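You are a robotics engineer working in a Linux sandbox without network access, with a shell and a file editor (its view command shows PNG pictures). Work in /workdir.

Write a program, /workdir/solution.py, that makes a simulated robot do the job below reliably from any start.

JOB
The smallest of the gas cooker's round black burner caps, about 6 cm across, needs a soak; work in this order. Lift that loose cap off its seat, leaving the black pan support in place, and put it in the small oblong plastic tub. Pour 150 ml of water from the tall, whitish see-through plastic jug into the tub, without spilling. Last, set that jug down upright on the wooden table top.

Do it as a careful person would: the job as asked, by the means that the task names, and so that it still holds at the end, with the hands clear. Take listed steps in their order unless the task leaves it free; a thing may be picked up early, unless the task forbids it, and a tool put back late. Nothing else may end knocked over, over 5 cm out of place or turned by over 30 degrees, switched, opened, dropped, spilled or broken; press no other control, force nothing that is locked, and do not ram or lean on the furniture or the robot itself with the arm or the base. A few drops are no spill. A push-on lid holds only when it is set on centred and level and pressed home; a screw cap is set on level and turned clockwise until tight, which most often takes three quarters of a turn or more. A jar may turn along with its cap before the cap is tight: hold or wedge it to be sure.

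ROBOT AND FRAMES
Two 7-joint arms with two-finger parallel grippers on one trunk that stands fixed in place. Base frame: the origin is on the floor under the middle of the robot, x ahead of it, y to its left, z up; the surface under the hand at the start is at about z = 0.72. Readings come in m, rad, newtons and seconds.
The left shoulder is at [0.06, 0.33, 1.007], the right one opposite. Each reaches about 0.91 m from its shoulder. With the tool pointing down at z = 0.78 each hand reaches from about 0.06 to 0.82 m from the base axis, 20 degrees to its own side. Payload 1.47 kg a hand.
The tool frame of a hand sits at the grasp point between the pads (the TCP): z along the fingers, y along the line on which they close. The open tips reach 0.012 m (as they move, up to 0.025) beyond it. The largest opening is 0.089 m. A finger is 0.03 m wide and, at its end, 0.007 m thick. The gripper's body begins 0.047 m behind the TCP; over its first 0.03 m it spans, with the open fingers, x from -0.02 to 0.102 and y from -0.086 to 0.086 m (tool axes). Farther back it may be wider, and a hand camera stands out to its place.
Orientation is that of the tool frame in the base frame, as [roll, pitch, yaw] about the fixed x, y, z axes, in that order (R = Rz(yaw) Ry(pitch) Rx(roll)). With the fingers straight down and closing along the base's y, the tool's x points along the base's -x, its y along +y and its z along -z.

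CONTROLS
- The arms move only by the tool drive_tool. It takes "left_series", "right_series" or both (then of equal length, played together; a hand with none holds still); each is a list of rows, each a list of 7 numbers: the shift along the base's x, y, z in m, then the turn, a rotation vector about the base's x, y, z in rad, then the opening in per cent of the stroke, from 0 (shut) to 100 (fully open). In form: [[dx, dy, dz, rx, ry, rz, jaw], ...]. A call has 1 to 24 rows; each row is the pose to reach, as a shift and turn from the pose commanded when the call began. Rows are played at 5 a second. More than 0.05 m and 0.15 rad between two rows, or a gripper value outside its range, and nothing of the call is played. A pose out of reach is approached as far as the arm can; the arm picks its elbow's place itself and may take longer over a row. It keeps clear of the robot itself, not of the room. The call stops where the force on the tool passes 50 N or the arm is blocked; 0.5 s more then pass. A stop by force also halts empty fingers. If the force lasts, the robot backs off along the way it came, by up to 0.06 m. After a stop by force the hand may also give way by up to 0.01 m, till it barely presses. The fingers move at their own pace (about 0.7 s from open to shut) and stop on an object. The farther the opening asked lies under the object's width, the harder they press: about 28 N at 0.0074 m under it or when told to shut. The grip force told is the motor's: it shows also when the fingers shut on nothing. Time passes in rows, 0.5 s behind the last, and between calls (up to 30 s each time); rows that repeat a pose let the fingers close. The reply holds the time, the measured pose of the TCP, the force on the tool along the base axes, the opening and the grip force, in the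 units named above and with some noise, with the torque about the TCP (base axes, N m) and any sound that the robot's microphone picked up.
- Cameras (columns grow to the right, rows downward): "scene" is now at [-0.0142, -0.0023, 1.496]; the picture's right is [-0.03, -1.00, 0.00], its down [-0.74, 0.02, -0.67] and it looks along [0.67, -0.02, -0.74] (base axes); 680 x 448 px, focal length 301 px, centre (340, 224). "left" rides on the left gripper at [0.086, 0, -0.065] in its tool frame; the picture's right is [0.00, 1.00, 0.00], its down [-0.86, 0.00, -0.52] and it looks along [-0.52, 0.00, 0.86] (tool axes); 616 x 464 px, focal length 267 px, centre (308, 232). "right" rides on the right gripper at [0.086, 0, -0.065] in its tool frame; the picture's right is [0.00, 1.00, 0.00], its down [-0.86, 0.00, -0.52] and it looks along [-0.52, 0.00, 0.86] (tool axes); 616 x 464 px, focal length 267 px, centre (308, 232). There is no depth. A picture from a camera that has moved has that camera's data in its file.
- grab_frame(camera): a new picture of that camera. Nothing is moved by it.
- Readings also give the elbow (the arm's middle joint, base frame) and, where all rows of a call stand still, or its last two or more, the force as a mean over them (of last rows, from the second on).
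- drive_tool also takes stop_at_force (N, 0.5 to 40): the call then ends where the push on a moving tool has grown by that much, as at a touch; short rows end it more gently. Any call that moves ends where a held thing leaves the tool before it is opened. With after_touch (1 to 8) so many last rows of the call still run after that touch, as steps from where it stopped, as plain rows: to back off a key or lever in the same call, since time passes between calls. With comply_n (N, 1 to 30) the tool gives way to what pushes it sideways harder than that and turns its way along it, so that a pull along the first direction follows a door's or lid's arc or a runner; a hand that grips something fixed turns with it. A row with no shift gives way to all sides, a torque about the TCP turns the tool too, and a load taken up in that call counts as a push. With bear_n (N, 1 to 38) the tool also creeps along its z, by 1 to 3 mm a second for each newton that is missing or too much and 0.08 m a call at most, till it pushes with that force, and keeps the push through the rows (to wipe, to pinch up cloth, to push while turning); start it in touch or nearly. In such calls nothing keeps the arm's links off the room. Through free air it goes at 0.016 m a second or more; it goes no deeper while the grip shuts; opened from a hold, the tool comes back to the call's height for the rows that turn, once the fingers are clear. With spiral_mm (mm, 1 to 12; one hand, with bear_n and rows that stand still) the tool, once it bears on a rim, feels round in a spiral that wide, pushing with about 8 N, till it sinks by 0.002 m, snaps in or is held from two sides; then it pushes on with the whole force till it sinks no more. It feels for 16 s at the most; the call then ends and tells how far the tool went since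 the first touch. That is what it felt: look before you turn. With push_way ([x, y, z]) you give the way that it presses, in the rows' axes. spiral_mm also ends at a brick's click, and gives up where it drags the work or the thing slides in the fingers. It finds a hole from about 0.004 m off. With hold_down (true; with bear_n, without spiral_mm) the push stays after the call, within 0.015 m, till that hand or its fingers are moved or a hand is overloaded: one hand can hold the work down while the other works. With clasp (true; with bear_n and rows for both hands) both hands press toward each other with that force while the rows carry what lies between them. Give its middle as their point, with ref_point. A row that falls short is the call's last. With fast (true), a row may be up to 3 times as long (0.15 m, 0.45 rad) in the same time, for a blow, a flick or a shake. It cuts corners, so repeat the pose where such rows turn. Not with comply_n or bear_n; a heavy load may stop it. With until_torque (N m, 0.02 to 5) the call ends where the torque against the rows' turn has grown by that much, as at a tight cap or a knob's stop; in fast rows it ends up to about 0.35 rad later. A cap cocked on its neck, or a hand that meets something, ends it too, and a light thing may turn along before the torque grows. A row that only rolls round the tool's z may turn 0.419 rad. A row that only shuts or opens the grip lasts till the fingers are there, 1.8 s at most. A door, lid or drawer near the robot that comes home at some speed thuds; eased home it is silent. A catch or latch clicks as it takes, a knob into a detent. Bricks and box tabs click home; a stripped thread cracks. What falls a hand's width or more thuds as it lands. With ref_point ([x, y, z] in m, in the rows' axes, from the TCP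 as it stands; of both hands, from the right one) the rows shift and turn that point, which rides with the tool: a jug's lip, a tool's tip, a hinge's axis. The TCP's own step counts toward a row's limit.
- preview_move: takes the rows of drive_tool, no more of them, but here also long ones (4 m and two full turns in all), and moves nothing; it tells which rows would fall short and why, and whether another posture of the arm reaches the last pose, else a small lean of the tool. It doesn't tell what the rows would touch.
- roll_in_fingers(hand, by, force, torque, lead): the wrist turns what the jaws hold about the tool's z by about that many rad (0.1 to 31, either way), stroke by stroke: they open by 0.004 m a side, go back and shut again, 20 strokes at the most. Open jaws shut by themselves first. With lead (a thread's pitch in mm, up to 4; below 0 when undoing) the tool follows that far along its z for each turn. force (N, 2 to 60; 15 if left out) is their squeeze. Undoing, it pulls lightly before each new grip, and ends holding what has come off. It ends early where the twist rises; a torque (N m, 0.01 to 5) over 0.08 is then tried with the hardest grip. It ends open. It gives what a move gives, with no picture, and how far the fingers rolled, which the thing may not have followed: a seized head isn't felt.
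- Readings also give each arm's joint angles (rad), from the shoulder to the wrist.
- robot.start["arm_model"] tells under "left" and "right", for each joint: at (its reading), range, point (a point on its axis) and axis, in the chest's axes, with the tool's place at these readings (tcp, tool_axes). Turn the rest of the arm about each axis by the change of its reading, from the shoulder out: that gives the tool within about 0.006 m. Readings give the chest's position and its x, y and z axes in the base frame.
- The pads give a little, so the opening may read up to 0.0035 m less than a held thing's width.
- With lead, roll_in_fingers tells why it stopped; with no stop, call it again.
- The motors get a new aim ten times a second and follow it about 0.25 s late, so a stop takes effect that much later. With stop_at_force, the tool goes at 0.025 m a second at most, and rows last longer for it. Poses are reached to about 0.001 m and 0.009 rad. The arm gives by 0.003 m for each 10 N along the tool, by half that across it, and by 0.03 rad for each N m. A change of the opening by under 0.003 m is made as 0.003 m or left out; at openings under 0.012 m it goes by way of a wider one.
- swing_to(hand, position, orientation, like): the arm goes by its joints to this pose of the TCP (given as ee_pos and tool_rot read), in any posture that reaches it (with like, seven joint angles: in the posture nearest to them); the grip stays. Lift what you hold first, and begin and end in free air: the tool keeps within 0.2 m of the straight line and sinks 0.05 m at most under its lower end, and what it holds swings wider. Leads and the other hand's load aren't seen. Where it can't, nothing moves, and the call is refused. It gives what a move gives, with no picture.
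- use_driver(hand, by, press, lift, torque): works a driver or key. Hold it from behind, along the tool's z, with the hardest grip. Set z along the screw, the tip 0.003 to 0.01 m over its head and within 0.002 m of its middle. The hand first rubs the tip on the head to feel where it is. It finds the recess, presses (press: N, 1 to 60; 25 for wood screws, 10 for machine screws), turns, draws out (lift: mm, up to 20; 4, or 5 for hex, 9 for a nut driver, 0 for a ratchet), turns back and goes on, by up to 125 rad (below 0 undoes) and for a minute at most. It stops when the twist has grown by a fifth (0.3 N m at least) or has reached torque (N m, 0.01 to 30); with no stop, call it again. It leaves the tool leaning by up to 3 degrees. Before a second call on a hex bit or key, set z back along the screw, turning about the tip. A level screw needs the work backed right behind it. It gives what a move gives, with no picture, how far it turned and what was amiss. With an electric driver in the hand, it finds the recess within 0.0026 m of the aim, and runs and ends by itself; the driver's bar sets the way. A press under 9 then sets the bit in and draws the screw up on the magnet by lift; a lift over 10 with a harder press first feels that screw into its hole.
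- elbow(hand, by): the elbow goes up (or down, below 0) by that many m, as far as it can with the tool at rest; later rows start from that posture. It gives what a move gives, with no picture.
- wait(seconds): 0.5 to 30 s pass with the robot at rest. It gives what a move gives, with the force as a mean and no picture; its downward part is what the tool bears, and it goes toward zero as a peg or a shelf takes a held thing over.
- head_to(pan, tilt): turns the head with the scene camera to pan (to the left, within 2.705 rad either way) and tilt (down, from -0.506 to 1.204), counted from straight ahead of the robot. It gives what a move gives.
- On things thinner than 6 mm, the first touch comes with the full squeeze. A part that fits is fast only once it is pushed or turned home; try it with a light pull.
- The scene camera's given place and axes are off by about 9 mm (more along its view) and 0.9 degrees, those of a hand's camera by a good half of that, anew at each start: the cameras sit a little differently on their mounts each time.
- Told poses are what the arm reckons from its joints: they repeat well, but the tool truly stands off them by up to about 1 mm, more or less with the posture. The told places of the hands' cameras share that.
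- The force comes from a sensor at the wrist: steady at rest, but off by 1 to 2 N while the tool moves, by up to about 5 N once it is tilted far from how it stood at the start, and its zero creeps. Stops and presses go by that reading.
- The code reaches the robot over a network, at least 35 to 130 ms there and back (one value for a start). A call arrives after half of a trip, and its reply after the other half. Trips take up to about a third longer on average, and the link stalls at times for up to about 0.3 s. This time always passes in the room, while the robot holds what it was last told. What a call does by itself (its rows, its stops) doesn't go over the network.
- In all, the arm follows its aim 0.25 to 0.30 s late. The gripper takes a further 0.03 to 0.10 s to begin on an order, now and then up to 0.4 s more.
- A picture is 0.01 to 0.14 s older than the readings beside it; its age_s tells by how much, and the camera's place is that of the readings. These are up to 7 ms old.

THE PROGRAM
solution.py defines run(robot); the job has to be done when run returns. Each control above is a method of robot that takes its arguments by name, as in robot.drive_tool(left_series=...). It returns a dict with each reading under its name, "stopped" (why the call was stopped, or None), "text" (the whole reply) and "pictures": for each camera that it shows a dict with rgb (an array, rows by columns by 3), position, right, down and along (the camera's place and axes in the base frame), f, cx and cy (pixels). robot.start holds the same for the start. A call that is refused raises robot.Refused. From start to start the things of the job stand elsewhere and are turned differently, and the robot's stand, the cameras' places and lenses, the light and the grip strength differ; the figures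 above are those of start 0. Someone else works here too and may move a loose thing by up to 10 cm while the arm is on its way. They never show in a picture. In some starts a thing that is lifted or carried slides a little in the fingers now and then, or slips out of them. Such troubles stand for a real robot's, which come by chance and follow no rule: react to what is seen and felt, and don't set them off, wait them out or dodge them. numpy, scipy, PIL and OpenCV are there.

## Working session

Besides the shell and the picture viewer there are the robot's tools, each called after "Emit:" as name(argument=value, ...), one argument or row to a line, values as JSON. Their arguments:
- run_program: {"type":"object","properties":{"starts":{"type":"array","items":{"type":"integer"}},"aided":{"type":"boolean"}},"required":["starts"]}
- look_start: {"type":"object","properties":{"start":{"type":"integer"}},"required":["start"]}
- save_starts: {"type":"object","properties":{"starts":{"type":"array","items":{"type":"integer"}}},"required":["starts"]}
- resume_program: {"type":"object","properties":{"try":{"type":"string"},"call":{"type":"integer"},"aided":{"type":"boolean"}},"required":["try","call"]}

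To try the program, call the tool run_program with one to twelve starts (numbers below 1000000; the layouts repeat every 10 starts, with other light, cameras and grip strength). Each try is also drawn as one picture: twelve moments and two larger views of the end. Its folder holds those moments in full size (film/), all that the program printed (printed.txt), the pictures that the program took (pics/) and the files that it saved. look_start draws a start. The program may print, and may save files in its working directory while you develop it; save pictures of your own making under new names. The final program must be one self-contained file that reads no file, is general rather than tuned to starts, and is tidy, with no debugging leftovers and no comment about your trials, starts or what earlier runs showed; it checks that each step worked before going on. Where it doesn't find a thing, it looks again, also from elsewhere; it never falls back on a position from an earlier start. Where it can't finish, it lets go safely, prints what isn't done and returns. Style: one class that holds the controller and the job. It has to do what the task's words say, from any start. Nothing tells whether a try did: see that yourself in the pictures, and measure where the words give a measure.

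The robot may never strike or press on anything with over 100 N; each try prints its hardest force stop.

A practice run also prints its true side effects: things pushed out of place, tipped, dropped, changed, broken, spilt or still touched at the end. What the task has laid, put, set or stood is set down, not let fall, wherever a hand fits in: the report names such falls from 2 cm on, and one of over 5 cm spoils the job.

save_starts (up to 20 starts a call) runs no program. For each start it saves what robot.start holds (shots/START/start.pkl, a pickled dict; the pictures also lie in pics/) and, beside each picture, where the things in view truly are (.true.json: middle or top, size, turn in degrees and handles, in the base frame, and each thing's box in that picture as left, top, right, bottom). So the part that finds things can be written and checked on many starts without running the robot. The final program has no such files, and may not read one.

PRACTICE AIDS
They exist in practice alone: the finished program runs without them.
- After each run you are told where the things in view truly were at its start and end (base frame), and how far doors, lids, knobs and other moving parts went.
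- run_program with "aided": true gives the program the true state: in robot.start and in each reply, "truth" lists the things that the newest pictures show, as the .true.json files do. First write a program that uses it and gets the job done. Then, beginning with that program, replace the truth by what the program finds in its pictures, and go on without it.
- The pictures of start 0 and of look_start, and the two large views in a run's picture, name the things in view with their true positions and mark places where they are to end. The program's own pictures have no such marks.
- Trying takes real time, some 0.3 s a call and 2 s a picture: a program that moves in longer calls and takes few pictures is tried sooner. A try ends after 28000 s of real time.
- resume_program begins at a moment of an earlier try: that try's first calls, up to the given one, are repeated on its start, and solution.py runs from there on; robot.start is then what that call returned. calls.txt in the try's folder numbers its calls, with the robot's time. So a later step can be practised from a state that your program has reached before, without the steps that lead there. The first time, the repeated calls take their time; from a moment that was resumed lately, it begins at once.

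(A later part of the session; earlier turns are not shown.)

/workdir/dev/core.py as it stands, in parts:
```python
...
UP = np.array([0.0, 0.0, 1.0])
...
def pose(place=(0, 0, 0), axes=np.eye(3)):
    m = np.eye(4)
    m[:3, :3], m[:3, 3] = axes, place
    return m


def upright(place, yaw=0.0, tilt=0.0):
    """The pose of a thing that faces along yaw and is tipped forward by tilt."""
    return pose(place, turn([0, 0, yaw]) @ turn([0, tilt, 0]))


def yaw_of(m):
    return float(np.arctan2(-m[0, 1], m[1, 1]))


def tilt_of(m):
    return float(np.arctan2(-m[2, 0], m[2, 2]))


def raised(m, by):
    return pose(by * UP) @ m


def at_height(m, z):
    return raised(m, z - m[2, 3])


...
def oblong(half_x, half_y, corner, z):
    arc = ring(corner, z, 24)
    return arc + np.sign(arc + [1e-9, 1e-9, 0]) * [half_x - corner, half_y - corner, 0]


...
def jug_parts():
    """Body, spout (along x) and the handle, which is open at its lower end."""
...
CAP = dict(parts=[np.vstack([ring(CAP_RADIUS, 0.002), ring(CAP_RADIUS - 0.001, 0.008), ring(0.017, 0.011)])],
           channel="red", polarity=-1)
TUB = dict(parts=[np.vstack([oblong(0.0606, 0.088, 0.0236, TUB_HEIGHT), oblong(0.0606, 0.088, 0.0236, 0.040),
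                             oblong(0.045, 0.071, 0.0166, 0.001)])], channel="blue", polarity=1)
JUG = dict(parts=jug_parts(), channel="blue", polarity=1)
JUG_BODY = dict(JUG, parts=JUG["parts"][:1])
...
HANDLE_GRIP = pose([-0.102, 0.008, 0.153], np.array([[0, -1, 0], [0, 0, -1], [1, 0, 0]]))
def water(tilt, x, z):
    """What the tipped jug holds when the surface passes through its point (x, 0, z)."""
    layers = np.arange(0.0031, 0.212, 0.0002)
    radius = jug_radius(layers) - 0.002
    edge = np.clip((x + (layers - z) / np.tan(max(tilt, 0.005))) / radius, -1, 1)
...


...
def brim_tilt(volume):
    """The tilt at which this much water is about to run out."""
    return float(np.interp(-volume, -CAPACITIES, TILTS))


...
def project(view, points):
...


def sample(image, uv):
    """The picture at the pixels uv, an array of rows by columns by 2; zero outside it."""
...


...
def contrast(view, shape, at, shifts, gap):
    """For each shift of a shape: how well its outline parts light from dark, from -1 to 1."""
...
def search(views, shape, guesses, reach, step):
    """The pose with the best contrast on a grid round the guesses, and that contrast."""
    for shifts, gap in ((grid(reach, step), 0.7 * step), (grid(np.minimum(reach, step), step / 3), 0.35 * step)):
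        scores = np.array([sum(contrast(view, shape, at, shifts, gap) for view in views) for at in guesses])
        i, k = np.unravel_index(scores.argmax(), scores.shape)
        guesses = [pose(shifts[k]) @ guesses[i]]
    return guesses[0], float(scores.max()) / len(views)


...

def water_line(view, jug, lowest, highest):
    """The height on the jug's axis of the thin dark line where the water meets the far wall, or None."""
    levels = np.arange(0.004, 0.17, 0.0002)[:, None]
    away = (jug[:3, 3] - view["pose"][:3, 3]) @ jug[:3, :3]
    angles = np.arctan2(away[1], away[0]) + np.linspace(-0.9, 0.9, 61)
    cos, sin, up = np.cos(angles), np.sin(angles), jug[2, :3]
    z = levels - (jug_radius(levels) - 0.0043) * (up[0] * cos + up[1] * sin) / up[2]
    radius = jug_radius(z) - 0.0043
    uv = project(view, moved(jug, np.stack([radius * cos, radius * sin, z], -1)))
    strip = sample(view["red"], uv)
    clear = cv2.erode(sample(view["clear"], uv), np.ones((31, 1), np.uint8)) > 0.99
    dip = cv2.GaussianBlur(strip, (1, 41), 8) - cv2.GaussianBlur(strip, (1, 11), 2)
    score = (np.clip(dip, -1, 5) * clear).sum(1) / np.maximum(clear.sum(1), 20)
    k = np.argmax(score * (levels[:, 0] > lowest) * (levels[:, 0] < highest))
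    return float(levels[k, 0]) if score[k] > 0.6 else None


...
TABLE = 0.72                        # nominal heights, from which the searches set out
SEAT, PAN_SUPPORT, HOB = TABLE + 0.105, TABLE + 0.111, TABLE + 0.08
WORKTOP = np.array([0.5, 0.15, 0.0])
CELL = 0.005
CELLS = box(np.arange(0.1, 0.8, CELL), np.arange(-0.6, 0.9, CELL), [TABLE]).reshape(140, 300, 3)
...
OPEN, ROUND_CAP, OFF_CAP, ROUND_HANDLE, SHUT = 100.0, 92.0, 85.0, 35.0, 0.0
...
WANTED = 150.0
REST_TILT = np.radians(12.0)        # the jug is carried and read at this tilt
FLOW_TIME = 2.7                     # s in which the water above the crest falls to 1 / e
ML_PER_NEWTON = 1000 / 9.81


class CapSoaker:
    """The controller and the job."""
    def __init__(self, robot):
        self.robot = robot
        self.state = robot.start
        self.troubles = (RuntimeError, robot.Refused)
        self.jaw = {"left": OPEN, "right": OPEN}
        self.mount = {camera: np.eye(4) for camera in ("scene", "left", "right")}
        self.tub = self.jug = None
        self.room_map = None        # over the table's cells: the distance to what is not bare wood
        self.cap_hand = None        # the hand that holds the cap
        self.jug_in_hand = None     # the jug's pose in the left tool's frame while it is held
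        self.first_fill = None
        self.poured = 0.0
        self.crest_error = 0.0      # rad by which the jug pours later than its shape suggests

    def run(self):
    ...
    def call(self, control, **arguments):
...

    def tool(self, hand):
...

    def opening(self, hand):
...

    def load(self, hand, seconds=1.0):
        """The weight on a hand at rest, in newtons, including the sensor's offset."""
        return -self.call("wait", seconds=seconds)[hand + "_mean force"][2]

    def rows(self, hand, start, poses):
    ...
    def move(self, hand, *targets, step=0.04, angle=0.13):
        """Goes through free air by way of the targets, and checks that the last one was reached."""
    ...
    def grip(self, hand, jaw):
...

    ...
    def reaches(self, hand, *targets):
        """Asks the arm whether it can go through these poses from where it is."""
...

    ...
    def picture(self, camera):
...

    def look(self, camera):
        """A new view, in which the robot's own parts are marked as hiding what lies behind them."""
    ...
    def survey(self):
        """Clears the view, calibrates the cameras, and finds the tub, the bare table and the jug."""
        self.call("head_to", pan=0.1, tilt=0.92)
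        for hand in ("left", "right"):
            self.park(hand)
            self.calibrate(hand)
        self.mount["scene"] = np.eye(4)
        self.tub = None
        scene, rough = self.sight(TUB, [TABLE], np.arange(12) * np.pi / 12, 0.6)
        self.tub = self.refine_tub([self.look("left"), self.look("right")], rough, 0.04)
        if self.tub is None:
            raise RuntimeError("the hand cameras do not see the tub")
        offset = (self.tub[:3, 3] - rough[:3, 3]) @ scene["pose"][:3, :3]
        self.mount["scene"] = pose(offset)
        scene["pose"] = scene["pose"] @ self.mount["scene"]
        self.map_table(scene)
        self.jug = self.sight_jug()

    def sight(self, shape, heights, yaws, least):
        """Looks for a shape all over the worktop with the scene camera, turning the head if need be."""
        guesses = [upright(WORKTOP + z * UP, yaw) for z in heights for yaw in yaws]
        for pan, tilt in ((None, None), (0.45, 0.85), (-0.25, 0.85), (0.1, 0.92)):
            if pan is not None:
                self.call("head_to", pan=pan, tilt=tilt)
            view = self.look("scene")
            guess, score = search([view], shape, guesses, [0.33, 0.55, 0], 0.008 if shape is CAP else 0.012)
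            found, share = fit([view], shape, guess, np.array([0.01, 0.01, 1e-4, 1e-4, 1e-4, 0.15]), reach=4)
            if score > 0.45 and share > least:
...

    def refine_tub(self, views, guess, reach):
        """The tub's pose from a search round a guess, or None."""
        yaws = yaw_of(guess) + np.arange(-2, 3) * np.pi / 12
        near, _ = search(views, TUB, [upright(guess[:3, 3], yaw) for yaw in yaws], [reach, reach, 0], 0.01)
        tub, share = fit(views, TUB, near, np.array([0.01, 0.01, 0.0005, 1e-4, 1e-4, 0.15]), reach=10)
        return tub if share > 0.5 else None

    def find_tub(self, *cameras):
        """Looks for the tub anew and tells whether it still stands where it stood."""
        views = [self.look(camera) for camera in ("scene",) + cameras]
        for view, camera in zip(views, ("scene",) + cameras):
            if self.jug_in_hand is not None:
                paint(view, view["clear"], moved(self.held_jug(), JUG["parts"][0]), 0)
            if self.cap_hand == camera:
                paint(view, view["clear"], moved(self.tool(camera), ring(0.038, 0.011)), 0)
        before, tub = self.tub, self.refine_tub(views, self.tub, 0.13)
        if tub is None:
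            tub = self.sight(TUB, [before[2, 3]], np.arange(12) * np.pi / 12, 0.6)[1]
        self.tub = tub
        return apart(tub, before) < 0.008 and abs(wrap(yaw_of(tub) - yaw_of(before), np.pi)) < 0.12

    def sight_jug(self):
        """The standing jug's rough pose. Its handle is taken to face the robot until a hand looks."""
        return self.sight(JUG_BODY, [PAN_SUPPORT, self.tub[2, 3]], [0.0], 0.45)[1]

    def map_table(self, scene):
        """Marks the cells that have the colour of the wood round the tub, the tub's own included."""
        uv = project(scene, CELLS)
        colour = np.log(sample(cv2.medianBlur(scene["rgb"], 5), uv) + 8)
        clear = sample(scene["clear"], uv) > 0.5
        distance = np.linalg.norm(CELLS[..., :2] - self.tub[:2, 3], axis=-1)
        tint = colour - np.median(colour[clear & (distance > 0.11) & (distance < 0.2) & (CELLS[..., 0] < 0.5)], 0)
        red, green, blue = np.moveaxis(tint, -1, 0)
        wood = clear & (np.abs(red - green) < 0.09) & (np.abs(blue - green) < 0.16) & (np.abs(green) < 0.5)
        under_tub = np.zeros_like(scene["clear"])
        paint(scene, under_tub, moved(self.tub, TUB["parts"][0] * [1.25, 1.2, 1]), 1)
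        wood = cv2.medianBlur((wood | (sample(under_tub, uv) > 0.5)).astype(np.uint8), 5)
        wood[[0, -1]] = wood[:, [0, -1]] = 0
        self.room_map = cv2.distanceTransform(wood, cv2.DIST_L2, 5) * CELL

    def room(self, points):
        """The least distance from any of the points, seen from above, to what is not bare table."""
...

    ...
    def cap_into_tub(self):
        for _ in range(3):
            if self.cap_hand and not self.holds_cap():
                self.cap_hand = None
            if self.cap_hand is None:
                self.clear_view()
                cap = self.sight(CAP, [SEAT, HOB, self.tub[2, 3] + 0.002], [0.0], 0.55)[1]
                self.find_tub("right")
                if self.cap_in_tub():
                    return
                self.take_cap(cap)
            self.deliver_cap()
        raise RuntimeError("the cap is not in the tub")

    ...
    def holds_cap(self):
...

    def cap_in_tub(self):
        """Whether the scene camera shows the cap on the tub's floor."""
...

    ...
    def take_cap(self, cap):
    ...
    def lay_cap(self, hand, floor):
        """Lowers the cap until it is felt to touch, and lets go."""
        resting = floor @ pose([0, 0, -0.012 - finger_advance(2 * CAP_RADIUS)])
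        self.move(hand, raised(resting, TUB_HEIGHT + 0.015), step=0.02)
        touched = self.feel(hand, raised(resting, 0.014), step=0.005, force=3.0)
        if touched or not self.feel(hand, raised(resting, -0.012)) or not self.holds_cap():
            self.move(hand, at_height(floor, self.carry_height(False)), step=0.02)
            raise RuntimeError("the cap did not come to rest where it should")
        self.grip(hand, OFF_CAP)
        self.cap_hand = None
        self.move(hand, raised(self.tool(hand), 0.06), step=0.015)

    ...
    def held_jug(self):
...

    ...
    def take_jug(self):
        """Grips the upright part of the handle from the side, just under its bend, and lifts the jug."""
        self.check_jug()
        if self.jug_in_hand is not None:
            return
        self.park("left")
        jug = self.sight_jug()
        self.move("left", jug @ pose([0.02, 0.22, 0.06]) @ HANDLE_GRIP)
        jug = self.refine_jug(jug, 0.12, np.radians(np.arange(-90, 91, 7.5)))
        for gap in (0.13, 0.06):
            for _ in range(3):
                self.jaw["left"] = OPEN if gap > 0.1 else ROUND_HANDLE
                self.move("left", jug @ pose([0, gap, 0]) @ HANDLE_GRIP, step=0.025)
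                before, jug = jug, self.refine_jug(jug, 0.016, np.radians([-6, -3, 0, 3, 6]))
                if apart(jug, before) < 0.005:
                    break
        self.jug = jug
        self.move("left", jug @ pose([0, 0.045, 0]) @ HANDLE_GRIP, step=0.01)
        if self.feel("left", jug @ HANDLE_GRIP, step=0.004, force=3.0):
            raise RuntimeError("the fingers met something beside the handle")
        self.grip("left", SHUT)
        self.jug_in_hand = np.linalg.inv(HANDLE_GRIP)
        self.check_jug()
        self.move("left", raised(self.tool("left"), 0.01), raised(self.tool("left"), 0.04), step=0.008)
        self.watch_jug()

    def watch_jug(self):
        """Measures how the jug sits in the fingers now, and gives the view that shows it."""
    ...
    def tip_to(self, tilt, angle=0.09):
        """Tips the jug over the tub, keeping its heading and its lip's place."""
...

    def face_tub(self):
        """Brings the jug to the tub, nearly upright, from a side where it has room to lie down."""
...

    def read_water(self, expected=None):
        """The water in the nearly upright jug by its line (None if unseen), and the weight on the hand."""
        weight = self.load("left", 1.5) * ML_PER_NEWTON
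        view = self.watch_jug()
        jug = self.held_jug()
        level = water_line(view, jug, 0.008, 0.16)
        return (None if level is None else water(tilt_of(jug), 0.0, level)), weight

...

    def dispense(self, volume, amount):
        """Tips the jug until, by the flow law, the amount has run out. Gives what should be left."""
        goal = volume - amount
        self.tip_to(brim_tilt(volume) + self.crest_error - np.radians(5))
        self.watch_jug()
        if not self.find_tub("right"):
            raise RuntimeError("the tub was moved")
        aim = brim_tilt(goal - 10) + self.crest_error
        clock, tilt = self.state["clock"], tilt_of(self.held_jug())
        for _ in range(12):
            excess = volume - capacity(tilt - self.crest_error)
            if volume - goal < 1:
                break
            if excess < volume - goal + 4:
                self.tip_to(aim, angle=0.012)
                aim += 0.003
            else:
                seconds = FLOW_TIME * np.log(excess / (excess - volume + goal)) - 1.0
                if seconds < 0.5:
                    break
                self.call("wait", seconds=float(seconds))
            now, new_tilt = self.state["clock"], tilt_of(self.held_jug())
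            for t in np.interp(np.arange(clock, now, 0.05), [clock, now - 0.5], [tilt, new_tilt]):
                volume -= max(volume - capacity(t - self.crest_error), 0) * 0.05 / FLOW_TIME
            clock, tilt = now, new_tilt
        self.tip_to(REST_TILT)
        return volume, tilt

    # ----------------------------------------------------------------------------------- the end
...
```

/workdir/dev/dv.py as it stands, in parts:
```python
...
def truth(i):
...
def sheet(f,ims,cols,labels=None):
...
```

View /workdir/dev/m.png

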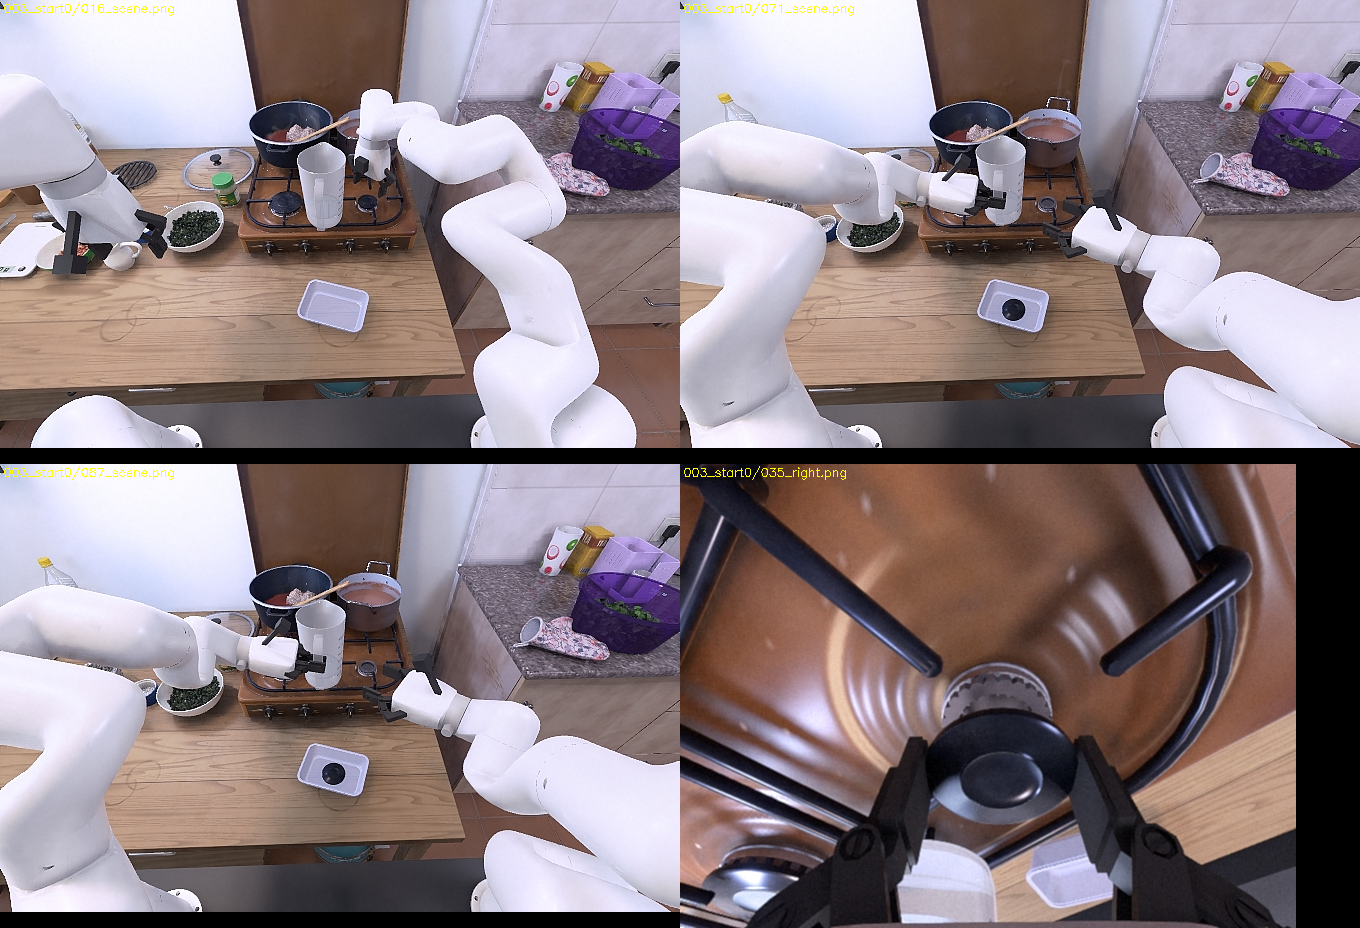

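```bash
cd /workdir; cp dev/core.py dev/core_v0.py; python3 - <<'EOF'
import re
s=open('dev/core.py').read()
def rep(a,b,n=1):
    global s
    assert s.count(a)==n,(s.count(a),a)
    s=s.replace(a,b)

rep('''        scores = np.array([sum(contrast(view, shape, at, shifts, gap) for view in views) for at in guesses])
        i, k = np.unravel_index(scores.argmax(), scores.shape)
        guesses = [pose(shifts[k]) @ guesses[i]]
    return guesses[0], float(scores.max()) / len(views)''',
'''        scores = np.array([np.mean([contrast(view, shape, at, shifts, gap) for view in views], 0) for at in guesses])
        i, k = np.unravel_index(np.argmax(scores - 0.2 * np.linalg.norm(shifts, axis=1)), scores.shape)
        guesses = [pose(shifts[k]) @ guesses[i]]
    return guesses[0], float(scores[i, k])''')
rep('''    """The pose with the best contrast on a grid round the guesses, and that contrast."""''',
'''    """The pose with the best contrast on a grid round the guesses, the nearer of equals, and that contrast."""''')

rep('''        self.tub = None
        scene, rough = self.sight(TUB, [TABLE], np.arange(12) * np.pi / 12, 0.6)
''','''        scene, rough = self.sight_tub(TABLE)
''')
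rep('''        self.jug = self.sight_jug()

    def sight(self, shape, heights, yaws, least):
        """Looks for a shape all over the worktop with the scene camera, turning the head if need be."""
        guesses = [upright(WORKTOP + z * UP, yaw) for z in heights for yaw in yaws]
        for pan, tilt in ((None, None), (0.45, 0.85), (-0.25, 0.85), (0.1, 0.92)):
            if pan is not None:
                self.call("head_to", pan=pan, tilt=tilt)
            view = self.look("scene")
            guess, score = search([view], shape, guesses, [0.33, 0.55, 0], 0.008 if shape is CAP else 0.012)
''','''        self.cap = self.jug = self.sight_jug()

    def sight(self, shape, guesses, reach, least):
        """Looks for a shape round the guesses with the scene camera, turning the head if need be."""
        for pan, tilt in ((None, None), (0.45, 0.85), (-0.25, 0.85), (0.1, 0.92)):
            if pan is not None:
                self.call("head_to", pan=pan, tilt=tilt)
            view = self.look("scene")
            guess, score = search([view], shape, guesses, [*reach, 0], 0.008 if shape is CAP else 0.012)
''')
rep('''    def refine_tub(self, views, guess, reach):''','''    def sight_tub(self, height):
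        return self.sight(TUB, [upright(WORKTOP + height * UP, k * np.pi / 12) for k in range(12)], (0.33, 0.55), 0.6)

    def refine_tub(self, views, guess, reach):''')
rep('''            tub = self.sight(TUB, [before[2, 3]], np.arange(12) * np.pi / 12, 0.6)[1]''','''            tub = self.sight_tub(before[2, 3])[1]''')
rep('''        return self.sight(JUG_BODY, [PAN_SUPPORT, self.tub[2, 3]], [0.0], 0.45)[1]
''','''        guesses = [pose(WORKTOP + z * UP) for z in (PAN_SUPPORT, self.tub[2, 3])]
        return self.sight(JUG_BODY, guesses, (0.33, 0.55), 0.45)[1]

    def sight_cap(self):
        """The cap's rough pose, on the cooker or on the table, from a search round where it was last."""
        view, cap = self.sight(CAP, [at_height(self.cap, z) for z in (SEAT, self.tub[2, 3])], (0.25, 0.25), 0.55)
        eye = view["pose"][:3, 3]
        ray = (cap[:3, 3] - eye) / (cap[2, 3] - eye[2])
        on_table, on_cooker = (eye + ray * (z - eye[2]) for z in (self.tub[2, 3], SEAT))
        return pose(on_table if self.room(on_table[None]) > 0.01 else on_cooker)
''')
rep('''(np.abs(blue - green) < 0.16) & (np.abs(green) < 0.5)''','''(np.abs(blue - green) < 0.16) & (green > -0.6)''')
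rep('''        self.room_map = cv2.distanceTransform(wood, cv2.DIST_L2, 5) * CELL''',
'''        regions = cv2.connectedComponents(wood, connectivity=4)[1]
        table = regions == regions.flat[distance.argmin()]
        self.room_map = cv2.distanceTransform(table.astype(np.uint8), cv2.DIST_L2, 5) * CELL''')
rep('''        self.tub = self.jug = None
''','''        self.tub = self.jug = self.cap = None
''')
rep('''                cap = self.sight(CAP, [SEAT, HOB, self.tub[2, 3] + 0.002], [0.0], 0.55)[1]
                self.find_tub("right")
                if self.cap_in_tub():
                    return
                self.take_cap(cap)''','''                self.find_tub("right")
                if self.cap_in_tub():
                    return
                self.take_cap(self.sight_cap())''')
rep('''            if self.cap_hand and not self.holds_cap():
                self.cap_hand = None
            if self.cap_hand is None:''','''            if self.cap_hand and not self.holds_cap():
                self.cap, self.cap_hand = pose(self.tool(self.cap_hand)[:3, 3]), None
            if self.cap_hand is None:''')
rep('''        self.grip(hand, OFF_CAP)
        self.cap_hand = None
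''','''        self.grip(hand, OFF_CAP)
        self.cap, self.cap_hand = pose(floor[:3, 3]), None
''')

# water
rep('''        self.first_fill = None
''','''        self.first_fill = None
        self.volume = None          # what the jug holds
        self.tare = None            # what the wrist bears besides the water, with the jug at its rest tilt
''')
rep('''    def load(self, hand, seconds=1.0):
        """The weight on a hand at rest, in newtons, including the sensor's offset."""
        return -self.call("wait", seconds=seconds)[hand + "_mean force"][2]
''','''    def load(self):
        """The weight on the left hand at rest, in ml of water, including the sensor's offset."""
        return -self.call("wait", seconds=1.5)["left_mean force"][2] * 1000 / 9.81
''')
rep('''ML_PER_NEWTON = 1000 / 9.81
''','''EMPTY_JUG = 160.0                   # its weight in ml of water
''')
rep('''        self.move("left", jug @ pose([0, 0.045, 0]) @ HANDLE_GRIP, step=0.01)
''','''        self.move("left", jug @ pose([0, 0.045, 0]) @ HANDLE_GRIP, step=0.01)
        unladen = self.load()
''')
rep('''        self.move("left", raised(self.tool("left"), 0.01), raised(self.tool("left"), 0.04), step=0.008)
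        self.watch_jug()
''','''        self.move("left", raised(self.tool("left"), 0.01), raised(self.tool("left"), 0.04), step=0.008)
        self.volume, self.tare = self.load() - unladen - EMPTY_JUG, None
        self.watch_jug()
''')
rep('''def water_line(view, jug, lowest, highest):
    """The height on the jug's axis of the thin dark line where the water meets the far wall, or None."""
    levels = np.arange(0.004, 0.17, 0.0002)[:, None]
''','''def water_in_view(view, jug, least, most):
    """The water in the jug, within the limits, by the thin dark line where it meets the far wall; or None."""
    levels = np.arange(0.004, 0.17, 0.0002)[:, None]
''')
rep('''    k = np.argmax(score * (levels[:, 0] > lowest) * (levels[:, 0] < highest))
    return float(levels[k, 0]) if score[k] > 0.6 else None
''','''    volumes = np.array([water(tilt_of(jug), 0.0, level) for level in levels[:, 0]])
    k = np.argmax(score * (volumes > least) * (volumes < most))
    return float(volumes[k]) if score[k] > 0.6 and least < volumes[k] < most else None
''')
a=s.index('    def read_water(self'); b=s.index('    def dispense(')
s=s[:a]+'''    def read_water(self):
        """Measures the water by its line, sought near what its weight tells; failing that, by its weight."""
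        load = self.load()
        weighed, doubt = (self.volume, 90) if self.tare is None else (load - self.tare, 45)
        view = self.watch_jug()
        seen = water_in_view(view, self.held_jug(), weighed - doubt, weighed + doubt)
        self.volume = weighed if seen is None else seen
        self.tare = load - self.volume
        if self.first_fill is None:
            self.first_fill = self.volume
        self.poured = self.first_fill - self.volume

    def pour(self):
        """Pours most of the amount, measures what went, and tops up until it is right."""
        self.take_jug()
        if tilt_of(self.held_jug()) > 2 * REST_TILT:
            self.tip_to(REST_TILT)
        self.find_tub("right")
        self.face_tub()
        self.read_water()
        for _ in range(5):
            missing = WANTED - self.poured
            if missing < 4:
                return
            expected = self.dispense(self.volume, missing * (0.88 if missing > 40 else 1))
            self.read_water()
            self.crest_error += brim_tilt(expected) - brim_tilt(self.volume)
        raise RuntimeError("the water does not run as it should")

'''+s[b:]
rep('''        return volume, tilt
''','''        return volume
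''')
open('dev/core.py','w').write(s)
EOF
cat > dev/t_off.py <<'EOF'
from dv import *; import core; from core import *; import time
class Fake:
    Refused=ValueError
    def __init__(s,st): s.start=st
    def grab_frame(s,camera): return s.start
    def head_to(s,**k): return s.start
ims=[];labs=[]
for i in range(20):
    st=pickle.load(open(f'shots/{i}/start.pkl','rb')); c=CapSoaker(Fake(st)); T=truth(i); out=[]
    v,c.tub=c.sight_tub(TABLE); c.map_table(v)
    c.cap=pose(np.array(T['plastic jug']['centre']))
    g,sc=search([v],CAP,[at_height(c.cap,z) for z in (SEAT,TABLE)],[.25,.25,0],.008)
    try:
        cap=c.sight_cap(); print(i,(cap[:3,3]-T['small burner cap']['centre'])*1000,round(sc,2))
    except RuntimeError as e: print(i,e,round(sc,2))
    o=sample(v['rgb'],project(v,CELLS)).clip(0,255).astype(np.uint8)[...,::-1].copy()
    o=cv2.resize(o,None,fx=1.2,fy=1.2); m=cv2.resize((c.room_map>0).astype(np.uint8),None,fx=1.2,fy=1.2,interpolation=cv2.INTER_NEAREST)
    cv2.drawContours(o,cv2.findContours(m,cv2.RETR_LIST,cv2.CHAIN_APPROX_NONE)[0],-1,(0,255,0),1)
    ims.append(o[::-1,::-1]); labs.append(i)
sheet('dev/c.png',ims,4,labs)
EOF
python3 dev/t_off.py
```

```text
0 [-12.943    1.9683  -5.    ] 0.92
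1 the scene camera does not show what it looks for 0.85
2 [-166.1169  304.6327   -5.    ] 0.68
3 [-162.1843  259.0453   -5.    ] 0.62
4 [-2.0968  2.9996 -5.    ] 0.99
5 [-21.3178  -9.0754  -5.    ] 0.98
6 the scene camera does not show what it looks for 0.93
7 [12.8943  3.2925 -5.    ] 0.97
8 [-15.4433   3.5352  -5.    ] 0.99
9 [-0.8774 16.7726 -5.    ] 0.96
10 the scene camera does not show what it looks for 0.78
11 the scene camera does not show what it looks for 0.88
12 the scene camera does not show what it looks for 0.91
13 [ 4.5981 -7.637  -5.    ] 0.99
14 the scene camera does not show what it looks for 0.89
15 [15.1799 -2.3368 -5.    ] 0.95
16 [-27.0025 -15.8417  -5.    ] 0.83
17 [ 5.9131 -0.6528 -5.    ] 0.98
18 [-14.8506   3.3841  -5.    ] 0.98
19 [-164.8771  163.3263   -5.    ] 0.77
```

View /workdir/dev/c.png

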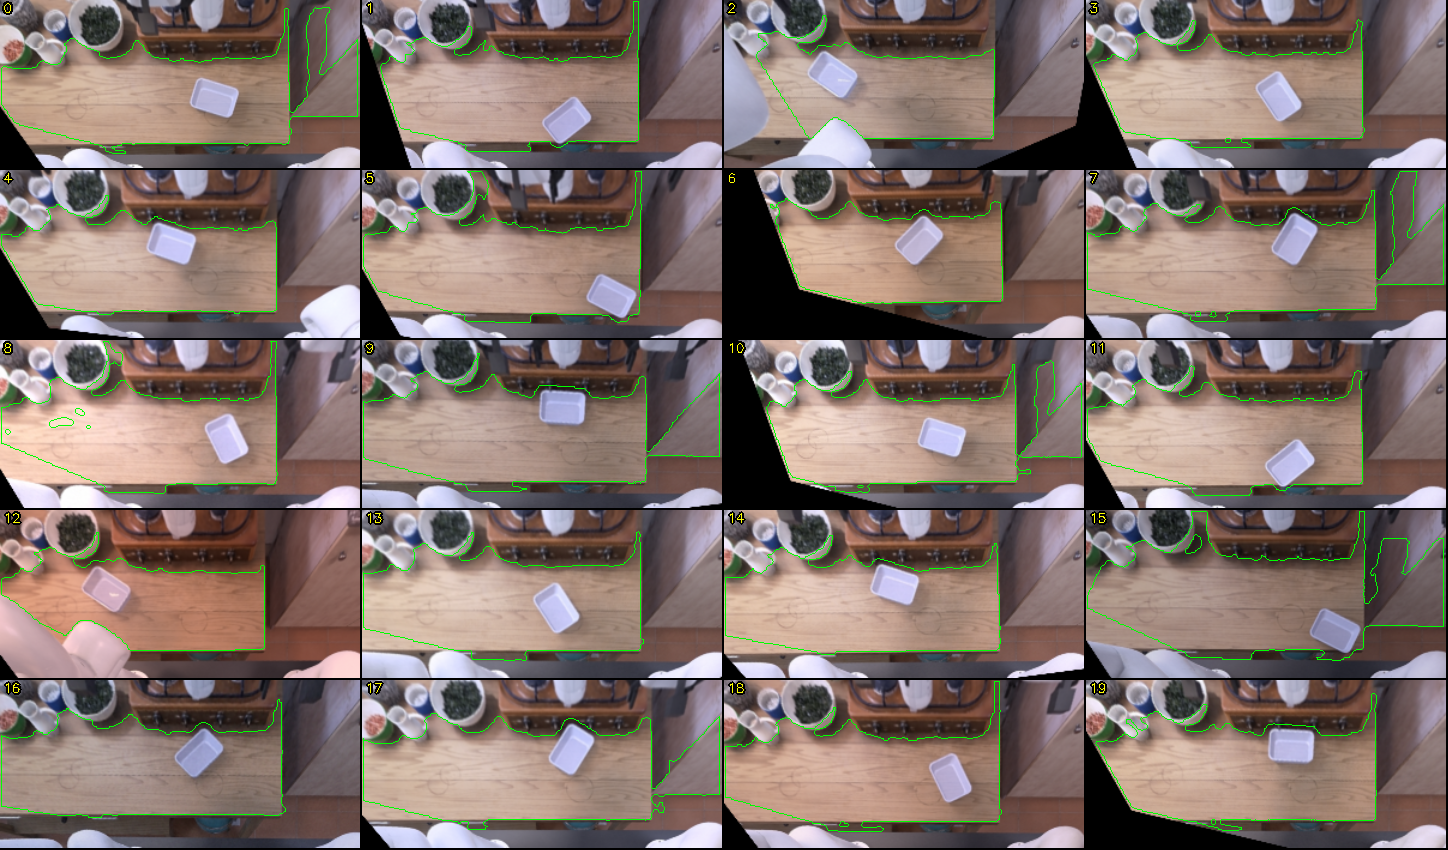

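```bash
cd /workdir; cat > dev/t_off2.py <<'EOF'
from dv import *; import core; from core import *; import time
class Fake:
    Refused=ValueError
    def __init__(s,st): s.start=st
    def grab_frame(s,camera): return s.start
    def head_to(s,**k): return s.start
ims=[];labs=[]
for i in range(20):
    st=pickle.load(open(f'shots/{i}/start.pkl','rb')); c=CapSoaker(Fake(st)); T=truth(i); out=[]
    v=c.look('scene'); j=pose(np.array(T['plastic jug']['centre']))
    for nm,sh,gs,r in(('clear plastic tub',TUB,[upright(WORKTOP+TABLE*UP,k*np.pi/12) for k in range(12)],(.33,.55)),('small burner cap',CAP,[at_height(j,z) for z in (SEAT,TABLE)],(.25,.25)),('plastic jug',JUG_BODY,[pose(WORKTOP+z*UP) for z in (PAN_SUPPORT,TABLE)],(.33,.55))):
        g,sc=search([v],sh,gs,[*r,0],.008 if sh is CAP else .012)
        P,q=fit([v],sh,g,np.array([0.01, 0.01, 1e-4, 1e-4, 1e-4, 0.15]),reach=4)
        tr=np.array(T[nm]['centre'])+[.017*(sh is JUG_BODY),0,0]
        out.append('%s %14s z%.3f sc %.2f q %.2f'%(nm[-3:],((P[:2,3]-tr[:2])*1000).round(0),P[2,3],sc,q))
    print(i,' | '.join(out))
EOF
python3 dev/t_off2.py
```

```text
0 tub    [-13.   0.] z0.720 sc 1.00 q 1.00 | cap    [-13.   2.] z0.825 sc 0.92 q 0.95 | jug    [-11.   0.] z0.831 sc 0.67 q 0.89
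1 tub      [-5.  0.] z0.720 sc 0.82 q 0.99 | cap      [99. -1.] z0.720 sc 0.85 q 0.55 | jug    [-10.  -1.] z0.831 sc 0.81 q 0.93
2 tub    [ 13. -17.] z0.720 sc 0.73 q 0.97 | cap    [-78. 345.] z0.720 sc 0.68 q 0.59 | jug    [ 13. -20.] z0.831 sc 0.67 q 0.81
3 tub        [7. 0.] z0.720 sc 0.96 q 1.00 | cap  [-162.  259.] z0.825 sc 0.62 q 0.59 | jug      [ 8. -0.] z0.831 sc 0.98 q 0.91
4 tub      [-3.  4.] z0.720 sc 1.00 q 1.00 | cap      [-2.  3.] z0.825 sc 0.99 q 1.00 | jug      [-2.  3.] z0.831 sc 0.96 q 0.83
5 tub    [-16.  -2.] z0.720 sc 1.00 q 1.00 | cap    [-21.  -9.] z0.825 sc 0.98 q 0.95 | jug    [-16. -11.] z0.831 sc 0.51 q 0.89
6 tub    [-16.  -4.] z0.720 sc 1.00 q 0.84 | cap      [95. -6.] z0.720 sc 0.93 q 0.48 | jug    [-16.  -1.] z0.831 sc 0.97 q 0.91
7 tub        [3. 4.] z0.720 sc 1.00 q 0.97 | cap      [13.  3.] z0.825 sc 0.97 q 1.00 | jug        [7. 4.] z0.831 sc 0.91 q 0.70
8 tub    [-14.   4.] z0.720 sc 0.99 q 1.00 | cap    [-15.   4.] z0.825 sc 0.99 q 1.00 | jug    [-10.   0.] z0.831 sc 0.74 q 0.88
9 tub      [-2. 21.] z0.720 sc 1.00 q 0.81 | cap      [-1. 17.] z0.825 sc 0.96 q 1.00 | jug      [ 9. 14.] z0.831 sc 0.64 q 0.73
10 tub    [-11. -16.] z0.720 sc 1.00 q 0.88 | cap    [ 96. -24.] z0.720 sc 0.78 q 0.53 | jug    [-15. -15.] z0.831 sc 1.00 q 0.84
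11 tub    [-17.   5.] z0.720 sc 0.82 q 1.00 | cap      [90.  2.] z0.720 sc 0.88 q 0.53 | jug    [-15.   5.] z0.831 sc 0.98 q 0.91
12 tub      [-6. -9.] z0.720 sc 0.89 q 0.92 | cap    [101.  -3.] z0.720 sc 0.91 q 0.48 | jug      [-7. -4.] z0.831 sc 0.98 q 0.82
13 tub      [ 1. -5.] z0.720 sc 0.99 q 1.00 | cap      [ 5. -8.] z0.825 sc 0.99 q 1.00 | jug      [ 3. -7.] z0.831 sc 0.96 q 0.73
14 tub      [-6.  8.] z0.720 sc 1.00 q 1.00 | cap    [107.   6.] z0.720 sc 0.89 q 0.53 | jug      [-7.  9.] z0.831 sc 0.99 q 0.93
15 tub      [ 3. -0.] z0.720 sc 0.94 q 1.00 | cap      [15. -2.] z0.825 sc 0.95 q 1.00 | jug  [-408. -215.] z0.831 sc 0.16 q 0.14
16 tub    [-27. -17.] z0.720 sc 1.00 q 1.00 | cap    [ 91. -30.] z0.720 sc 0.83 q 0.56 | jug    [-27. -19.] z0.831 sc 0.98 q 0.91
17 tub      [ 4. -0.] z0.720 sc 1.00 q 1.00 | cap      [ 6. -1.] z0.825 sc 0.98 q 1.00 | jug      [ 6. -1.] z0.831 sc 0.97 q 0.89
18 tub      [-8.  5.] z0.720 sc 0.98 q 0.89 | cap    [-15.   3.] z0.825 sc 0.98 q 1.00 | jug    [-13.   1.] z0.831 sc 0.61 q 1.00
19 tub        [4. 0.] z0.720 sc 1.00 q 0.86 | cap    [-80. 175.] z0.720 sc 0.77 q 0.57 | jug      [ 6. -2.] z0.831 sc 0.97 q 0.77
```

```bash
cd /workdir; python3 - <<'EOF'
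s=open('dev/core.py').read()
def rep(a,b,n=1):
    global s
    assert s.count(a)==n,(s.count(a),a)
    s=s.replace(a,b)
a=s.index('    def sight(self'); b=s.index('    def sight_tub(')
s=s[:a]+'''    def sight(self, shape, guesses, reach):
        """Looks for a shape round the guesses with the scene camera, turning the head if need be."""
        for pan, tilt in ((None, None), (0.45, 0.85), (-0.25, 0.85), HEAD):
            if pan is not None:
                self.call("head_to", pan=pan, tilt=tilt)
            view, best, merit = self.look("scene"), None, 0.5
            for guess in guesses:
                near, score = search([view], shape, [guess], [*reach, 0], 0.008 if shape is CAP else 0.012)
                found, share = fit([view], shape, near, np.array([0.01, 0.01, 1e-4, 1e-4, 1e-4, 0.15]), reach=4)
                if score * share > merit:
                    best, merit = found, score * share
            if best is not None:
                return view, best
        raise RuntimeError(f"the scene camera does not show the {shape['name']}")

'''+s[b:]
rep('(0.33, 0.55), 0.6)','(0.33, 0.55))')
rep('(0.33, 0.55), 0.45)','(0.33, 0.55))')
rep('(0.25, 0.25), 0.55)','(0.25, 0.25))')
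rep('''self.call("head_to", pan=0.1, tilt=0.92)''','''self.call("head_to", pan=HEAD[0], tilt=HEAD[1])''')
rep('''WORKTOP = np''','''HEAD = (0.1, 0.92)                  # pan and tilt that show the whole worktop
WORKTOP = np''')
rep('''           channel="red", polarity=-1)
TUB''','''           name="cap", channel="red", polarity=-1)
TUB''')
rep('''oblong(0.045, 0.071, 0.0166, 0.001)])], channel="blue", polarity=1)''','''oblong(0.045, 0.071, 0.0166, 0.001)])], name="tub", channel="blue", polarity=1)''')
rep('''JUG = dict(parts=jug_parts(), channel''','''JUG = dict(parts=jug_parts(), name="jug", channel''')
rep('''        regions = cv2.connectedComponents(wood, connectivity=4)[1]''','''        wood = cv2.morphologyEx(wood, cv2.MORPH_OPEN, np.ones((9, 9), np.uint8))
        regions = cv2.connectedComponents(wood, connectivity=4)[1]''')
open('dev/core.py','w').write(s)
EOF
python3 dev/t_off.py
cat > dev/tail.py <<'EOF'


# ======================================================================== DEV ONLY
import pickle as _pk, time as _time, traceback as _tb, functools as _ft
np.set_printoptions(precision=4, suppress=True, linewidth=200)
_LOG = dict(calls=[], views=[], events=[])
_ME = []
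def _clk():
    return _ME[0].state["clock"] if _ME else 0.0
def _p(*a):
    print("[%6.1f]" % _clk(), *a)
def _d(m):
    return "(%.4f %.4f %.4f y%.1f t%.1f)" % (*m[:3, 3], np.degrees(yaw_of(m)), np.degrees(tilt_of(m)))
_fit0, _search0, _wiv0 = fit, search, water_in_view
_QUIET = [0]
def fit(views, shape, guess, spread, *a, **k):
    r = _fit0(views, shape, guess, spread, *a, **k)
    if not _QUIET[0]:
        _p("   fit", shape.get("name", "fingers"), [v.get("id") for v in views], _d(r[0]), "share %.2f" % r[1])
        _LOG["events"].append(("fit", shape.get("name", "fingers"), [v.get("id") for v in views], r, guess))
    return r
def search(views, shape, guesses, reach, step):
    r = _search0(views, shape, guesses, reach, step)
    if not _QUIET[0]:
        _p("   search", shape.get("name", "fingers"), _d(r[0]), "score %.2f" % r[1])
    return r
def water_in_view(view, jug, least, most):
    r = _wiv0(view, jug, least, most)
    _p("   WATER view", view.get("id"), "seen", r, "window %.0f..%.0f" % (least, most), "free", _wiv0(view, jug, 30, 1200))
    _LOG["events"].append(("water", view.get("id"), jug, r, least, most))
    return r

class _Proxy:
    def __init__(s, robot):
        s._r, s.start, s.Refused, s.n, s.truth = robot, robot.start, robot.Refused, 0, {}
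        s.see(robot.start)
    def see(s, r):
        t = r.get("truth")
        if t:
            for th in (t["things"] if isinstance(t, dict) else t):
                s.truth[th["name"]] = th
    def __getattr__(s, name):
        f = getattr(s._r, name)
        def g(**k):
            t0 = _time.time()
            s.n += 1
            try:
                r = f(**k)
            except s.Refused as e:
                _p("REFUSED", s.n, name, e); raise
            s.see(r)
            _LOG["calls"].append((s.n, name, k, {a: b for a, b in r.items() if a not in ("pictures", "truth")}, _time.time() - t0))
            if name == "preview_move":
                _p("PREVIEW", s.n, {a: b for a, b in r.items() if a != "pictures"})
            elif r.get("stopped"):
                _p("STOPPED", s.n, name, r["stopped"], r.get("left_contact_force"), r.get("right_contact_force"))
            if name == "drive_tool" and ("sound" in r["text"].lower() or "thud" in r["text"].lower()):
                _p("SOUND", s.n, [l for l in r["text"].splitlines() if "sound" in l.lower() or "thud" in l.lower()])
            return r
        return g

class Dev(CapSoaker):
    def __init__(s, robot):
        super().__init__(_Proxy(robot)); _ME.append(s)
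    def view(s, camera, picture):
        v = super().view(camera, picture); v["id"] = "%d_%s" % (s.robot.n, camera)
        _LOG["views"].append(dict(id=v["id"], camera=camera, pose=v["pose"], f=v["f"], centre=v["centre"], clock=_clk(),
            jpg=cv2.imencode(".png", np.ascontiguousarray(np.asarray(picture["rgb"], np.uint8)[..., ::-1]))[1],
            state={a: b for a, b in s.state.items() if a not in ("pictures", "truth")}, truth=dict(s.robot.truth),
            jug_in_hand=s.jug_in_hand, tub=s.tub, ref=v))
        return v
    def sight(s, shape, *a):
        _QUIET[0] += 1
        try:
            r = super().sight(shape, *a)
        finally:
            _QUIET[0] -= 1
        _p("   sight", shape["name"], r[0]["id"], _d(r[1]))
        return r
    def tr(s):
        return " ".join("%s %s y%s t%s" % (n.split()[-1], np.round(t["centre"], 4), t.get("yaw"), t.get("tilt")) for n, t in s.robot.truth.items()
                        if n in ("small burner cap", "clear plastic tub", "plastic jug"))
    def joints(s):
        return "L%s R%s" % (np.round(s.state["left_joint angles"], 2), np.round(s.state["right_joint angles"], 2))

def _wrap(name):
    f = getattr(Dev, name)
    def g(s, *a, **k):
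        _p(">", name, "call", s.robot.n, *[_d(x) if getattr(x, "shape", 0) == (4, 4) else x for x in a if not isinstance(x, list)])
        try:
            r = f(s, *a, **k)
        except Exception as e:
            _p("!", name, repr(e), s.joints()); raise
        extra = ""
        if name == "read_water": extra = "volume %.1f tare %.1f poured %.1f crest %.2f" % (s.volume, s.tare, s.poured, np.degrees(s.crest_error))
        if name == "take_jug": extra = "volume %s opening %.4f" % (s.volume, s.opening("left"))
        if name == "watch_jug": extra = "in hand " + _d(HANDLE_GRIP @ s.jug_in_hand); r0 = None
        if name in ("find_tub", "survey"): extra = _d(s.tub) + " " + s.tr()
        if name in ("park", "roll_toward", "carry_jug", "tip_to", "take_cap", "lay_cap", "stand_jug", "bring_cap"): extra = s.joints()
        _p("<", name, r if isinstance(r, (bool, float, np.bool_)) else "", extra)
        return r
    setattr(Dev, name, g)
for _n in ("survey park roll_toward find_tub cap_in_tub clear_jug_from take_cap deliver_cap bring_cap lay_cap take_jug watch_jug "
           "carry_jug stand_jug tip_to face_tub read_water dispense finish let_go feel").split():
    if hasattr(Dev, _n): _wrap(_n)

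def _save():
    for v in _LOG["views"]:
        r = v.pop("ref", None)
        if r is not None:
            v["clear"] = cv2.imencode(".png", (r["clear"] * 255).astype(np.uint8))[1]
    _LOG["room"] = _ME[0].room_map; _LOG["mount"] = _ME[0].mount
    _pk.dump(_LOG, open("log.pkl", "wb"))

def run(robot):
    t0 = _time.time()
    me = Dev(robot)
    try:
        _main(me)
    except Exception:
        _tb.print_exc()
        print(_tb.format_exc())
    finally:
        _p("END real %.0f s cpu %.0f" % (_time.time() - t0, _time.process_time()), me.tr())
        _save()

def _main(me):
    me.run()
EOF
cat > dev/build.sh <<'EOF'
#!/bin/bash
# build.sh [main-snippet]
cd /workdir; cat dev/core.py dev/tail.py $@ > solution.py; python3 -c "import ast;ast.parse(open('solution.py').read())" && echo built
EOF
chmod +x dev/build.sh
cat > dev/m_cap.py <<'EOF'

def _main(me):
    me.survey()
    me.reaches("right", raised(me.tool("right"), 0.05))
    me.reaches("right", pose([0.9, 0, 0]) @ me.tool("right"))
    me.cap_into_tub()
EOF
dev/build.sh dev/m_cap.py
```

```text
0 [-12.943    1.9683  -5.    ] 0.92
1 [-12.4111   1.5783  -5.    ] 0.85
2 the scene camera does not show the cap 0.68
3 the scene camera does not show the cap 0.62
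4 [-2.0968  2.9996 -5.    ] 0.99
5 [-21.3178  -9.0754  -5.    ] 0.98
6 [-16.1339   0.6935  -5.    ] 0.93
7 [12.8943  3.2925 -5.    ] 0.97
8 [-15.4433   3.5352  -5.    ] 0.99
9 [-0.8774 16.7726 -5.    ] 0.96
10 [-17.4289 -12.9484  -5.    ] 0.78
11 [-17.6146   7.9292  -5.    ] 0.88
12 [-9.096   0.3736 -5.    ] 0.91
13 [ 4.5981 -7.637  -5.    ] 0.99
14 [-6.8166 11.7166 -5.    ] 0.89
15 [15.1799 -2.3368 -5.    ] 0.95
16 [-30.2684 -19.5657  -5.    ] 0.83
17 [ 5.9131 -0.6528 -5.    ] 0.98
18 [-14.8506   3.3841  -5.    ] 0.98
19 [-162.8077  158.0649   -5.    ] 0.77
built
```

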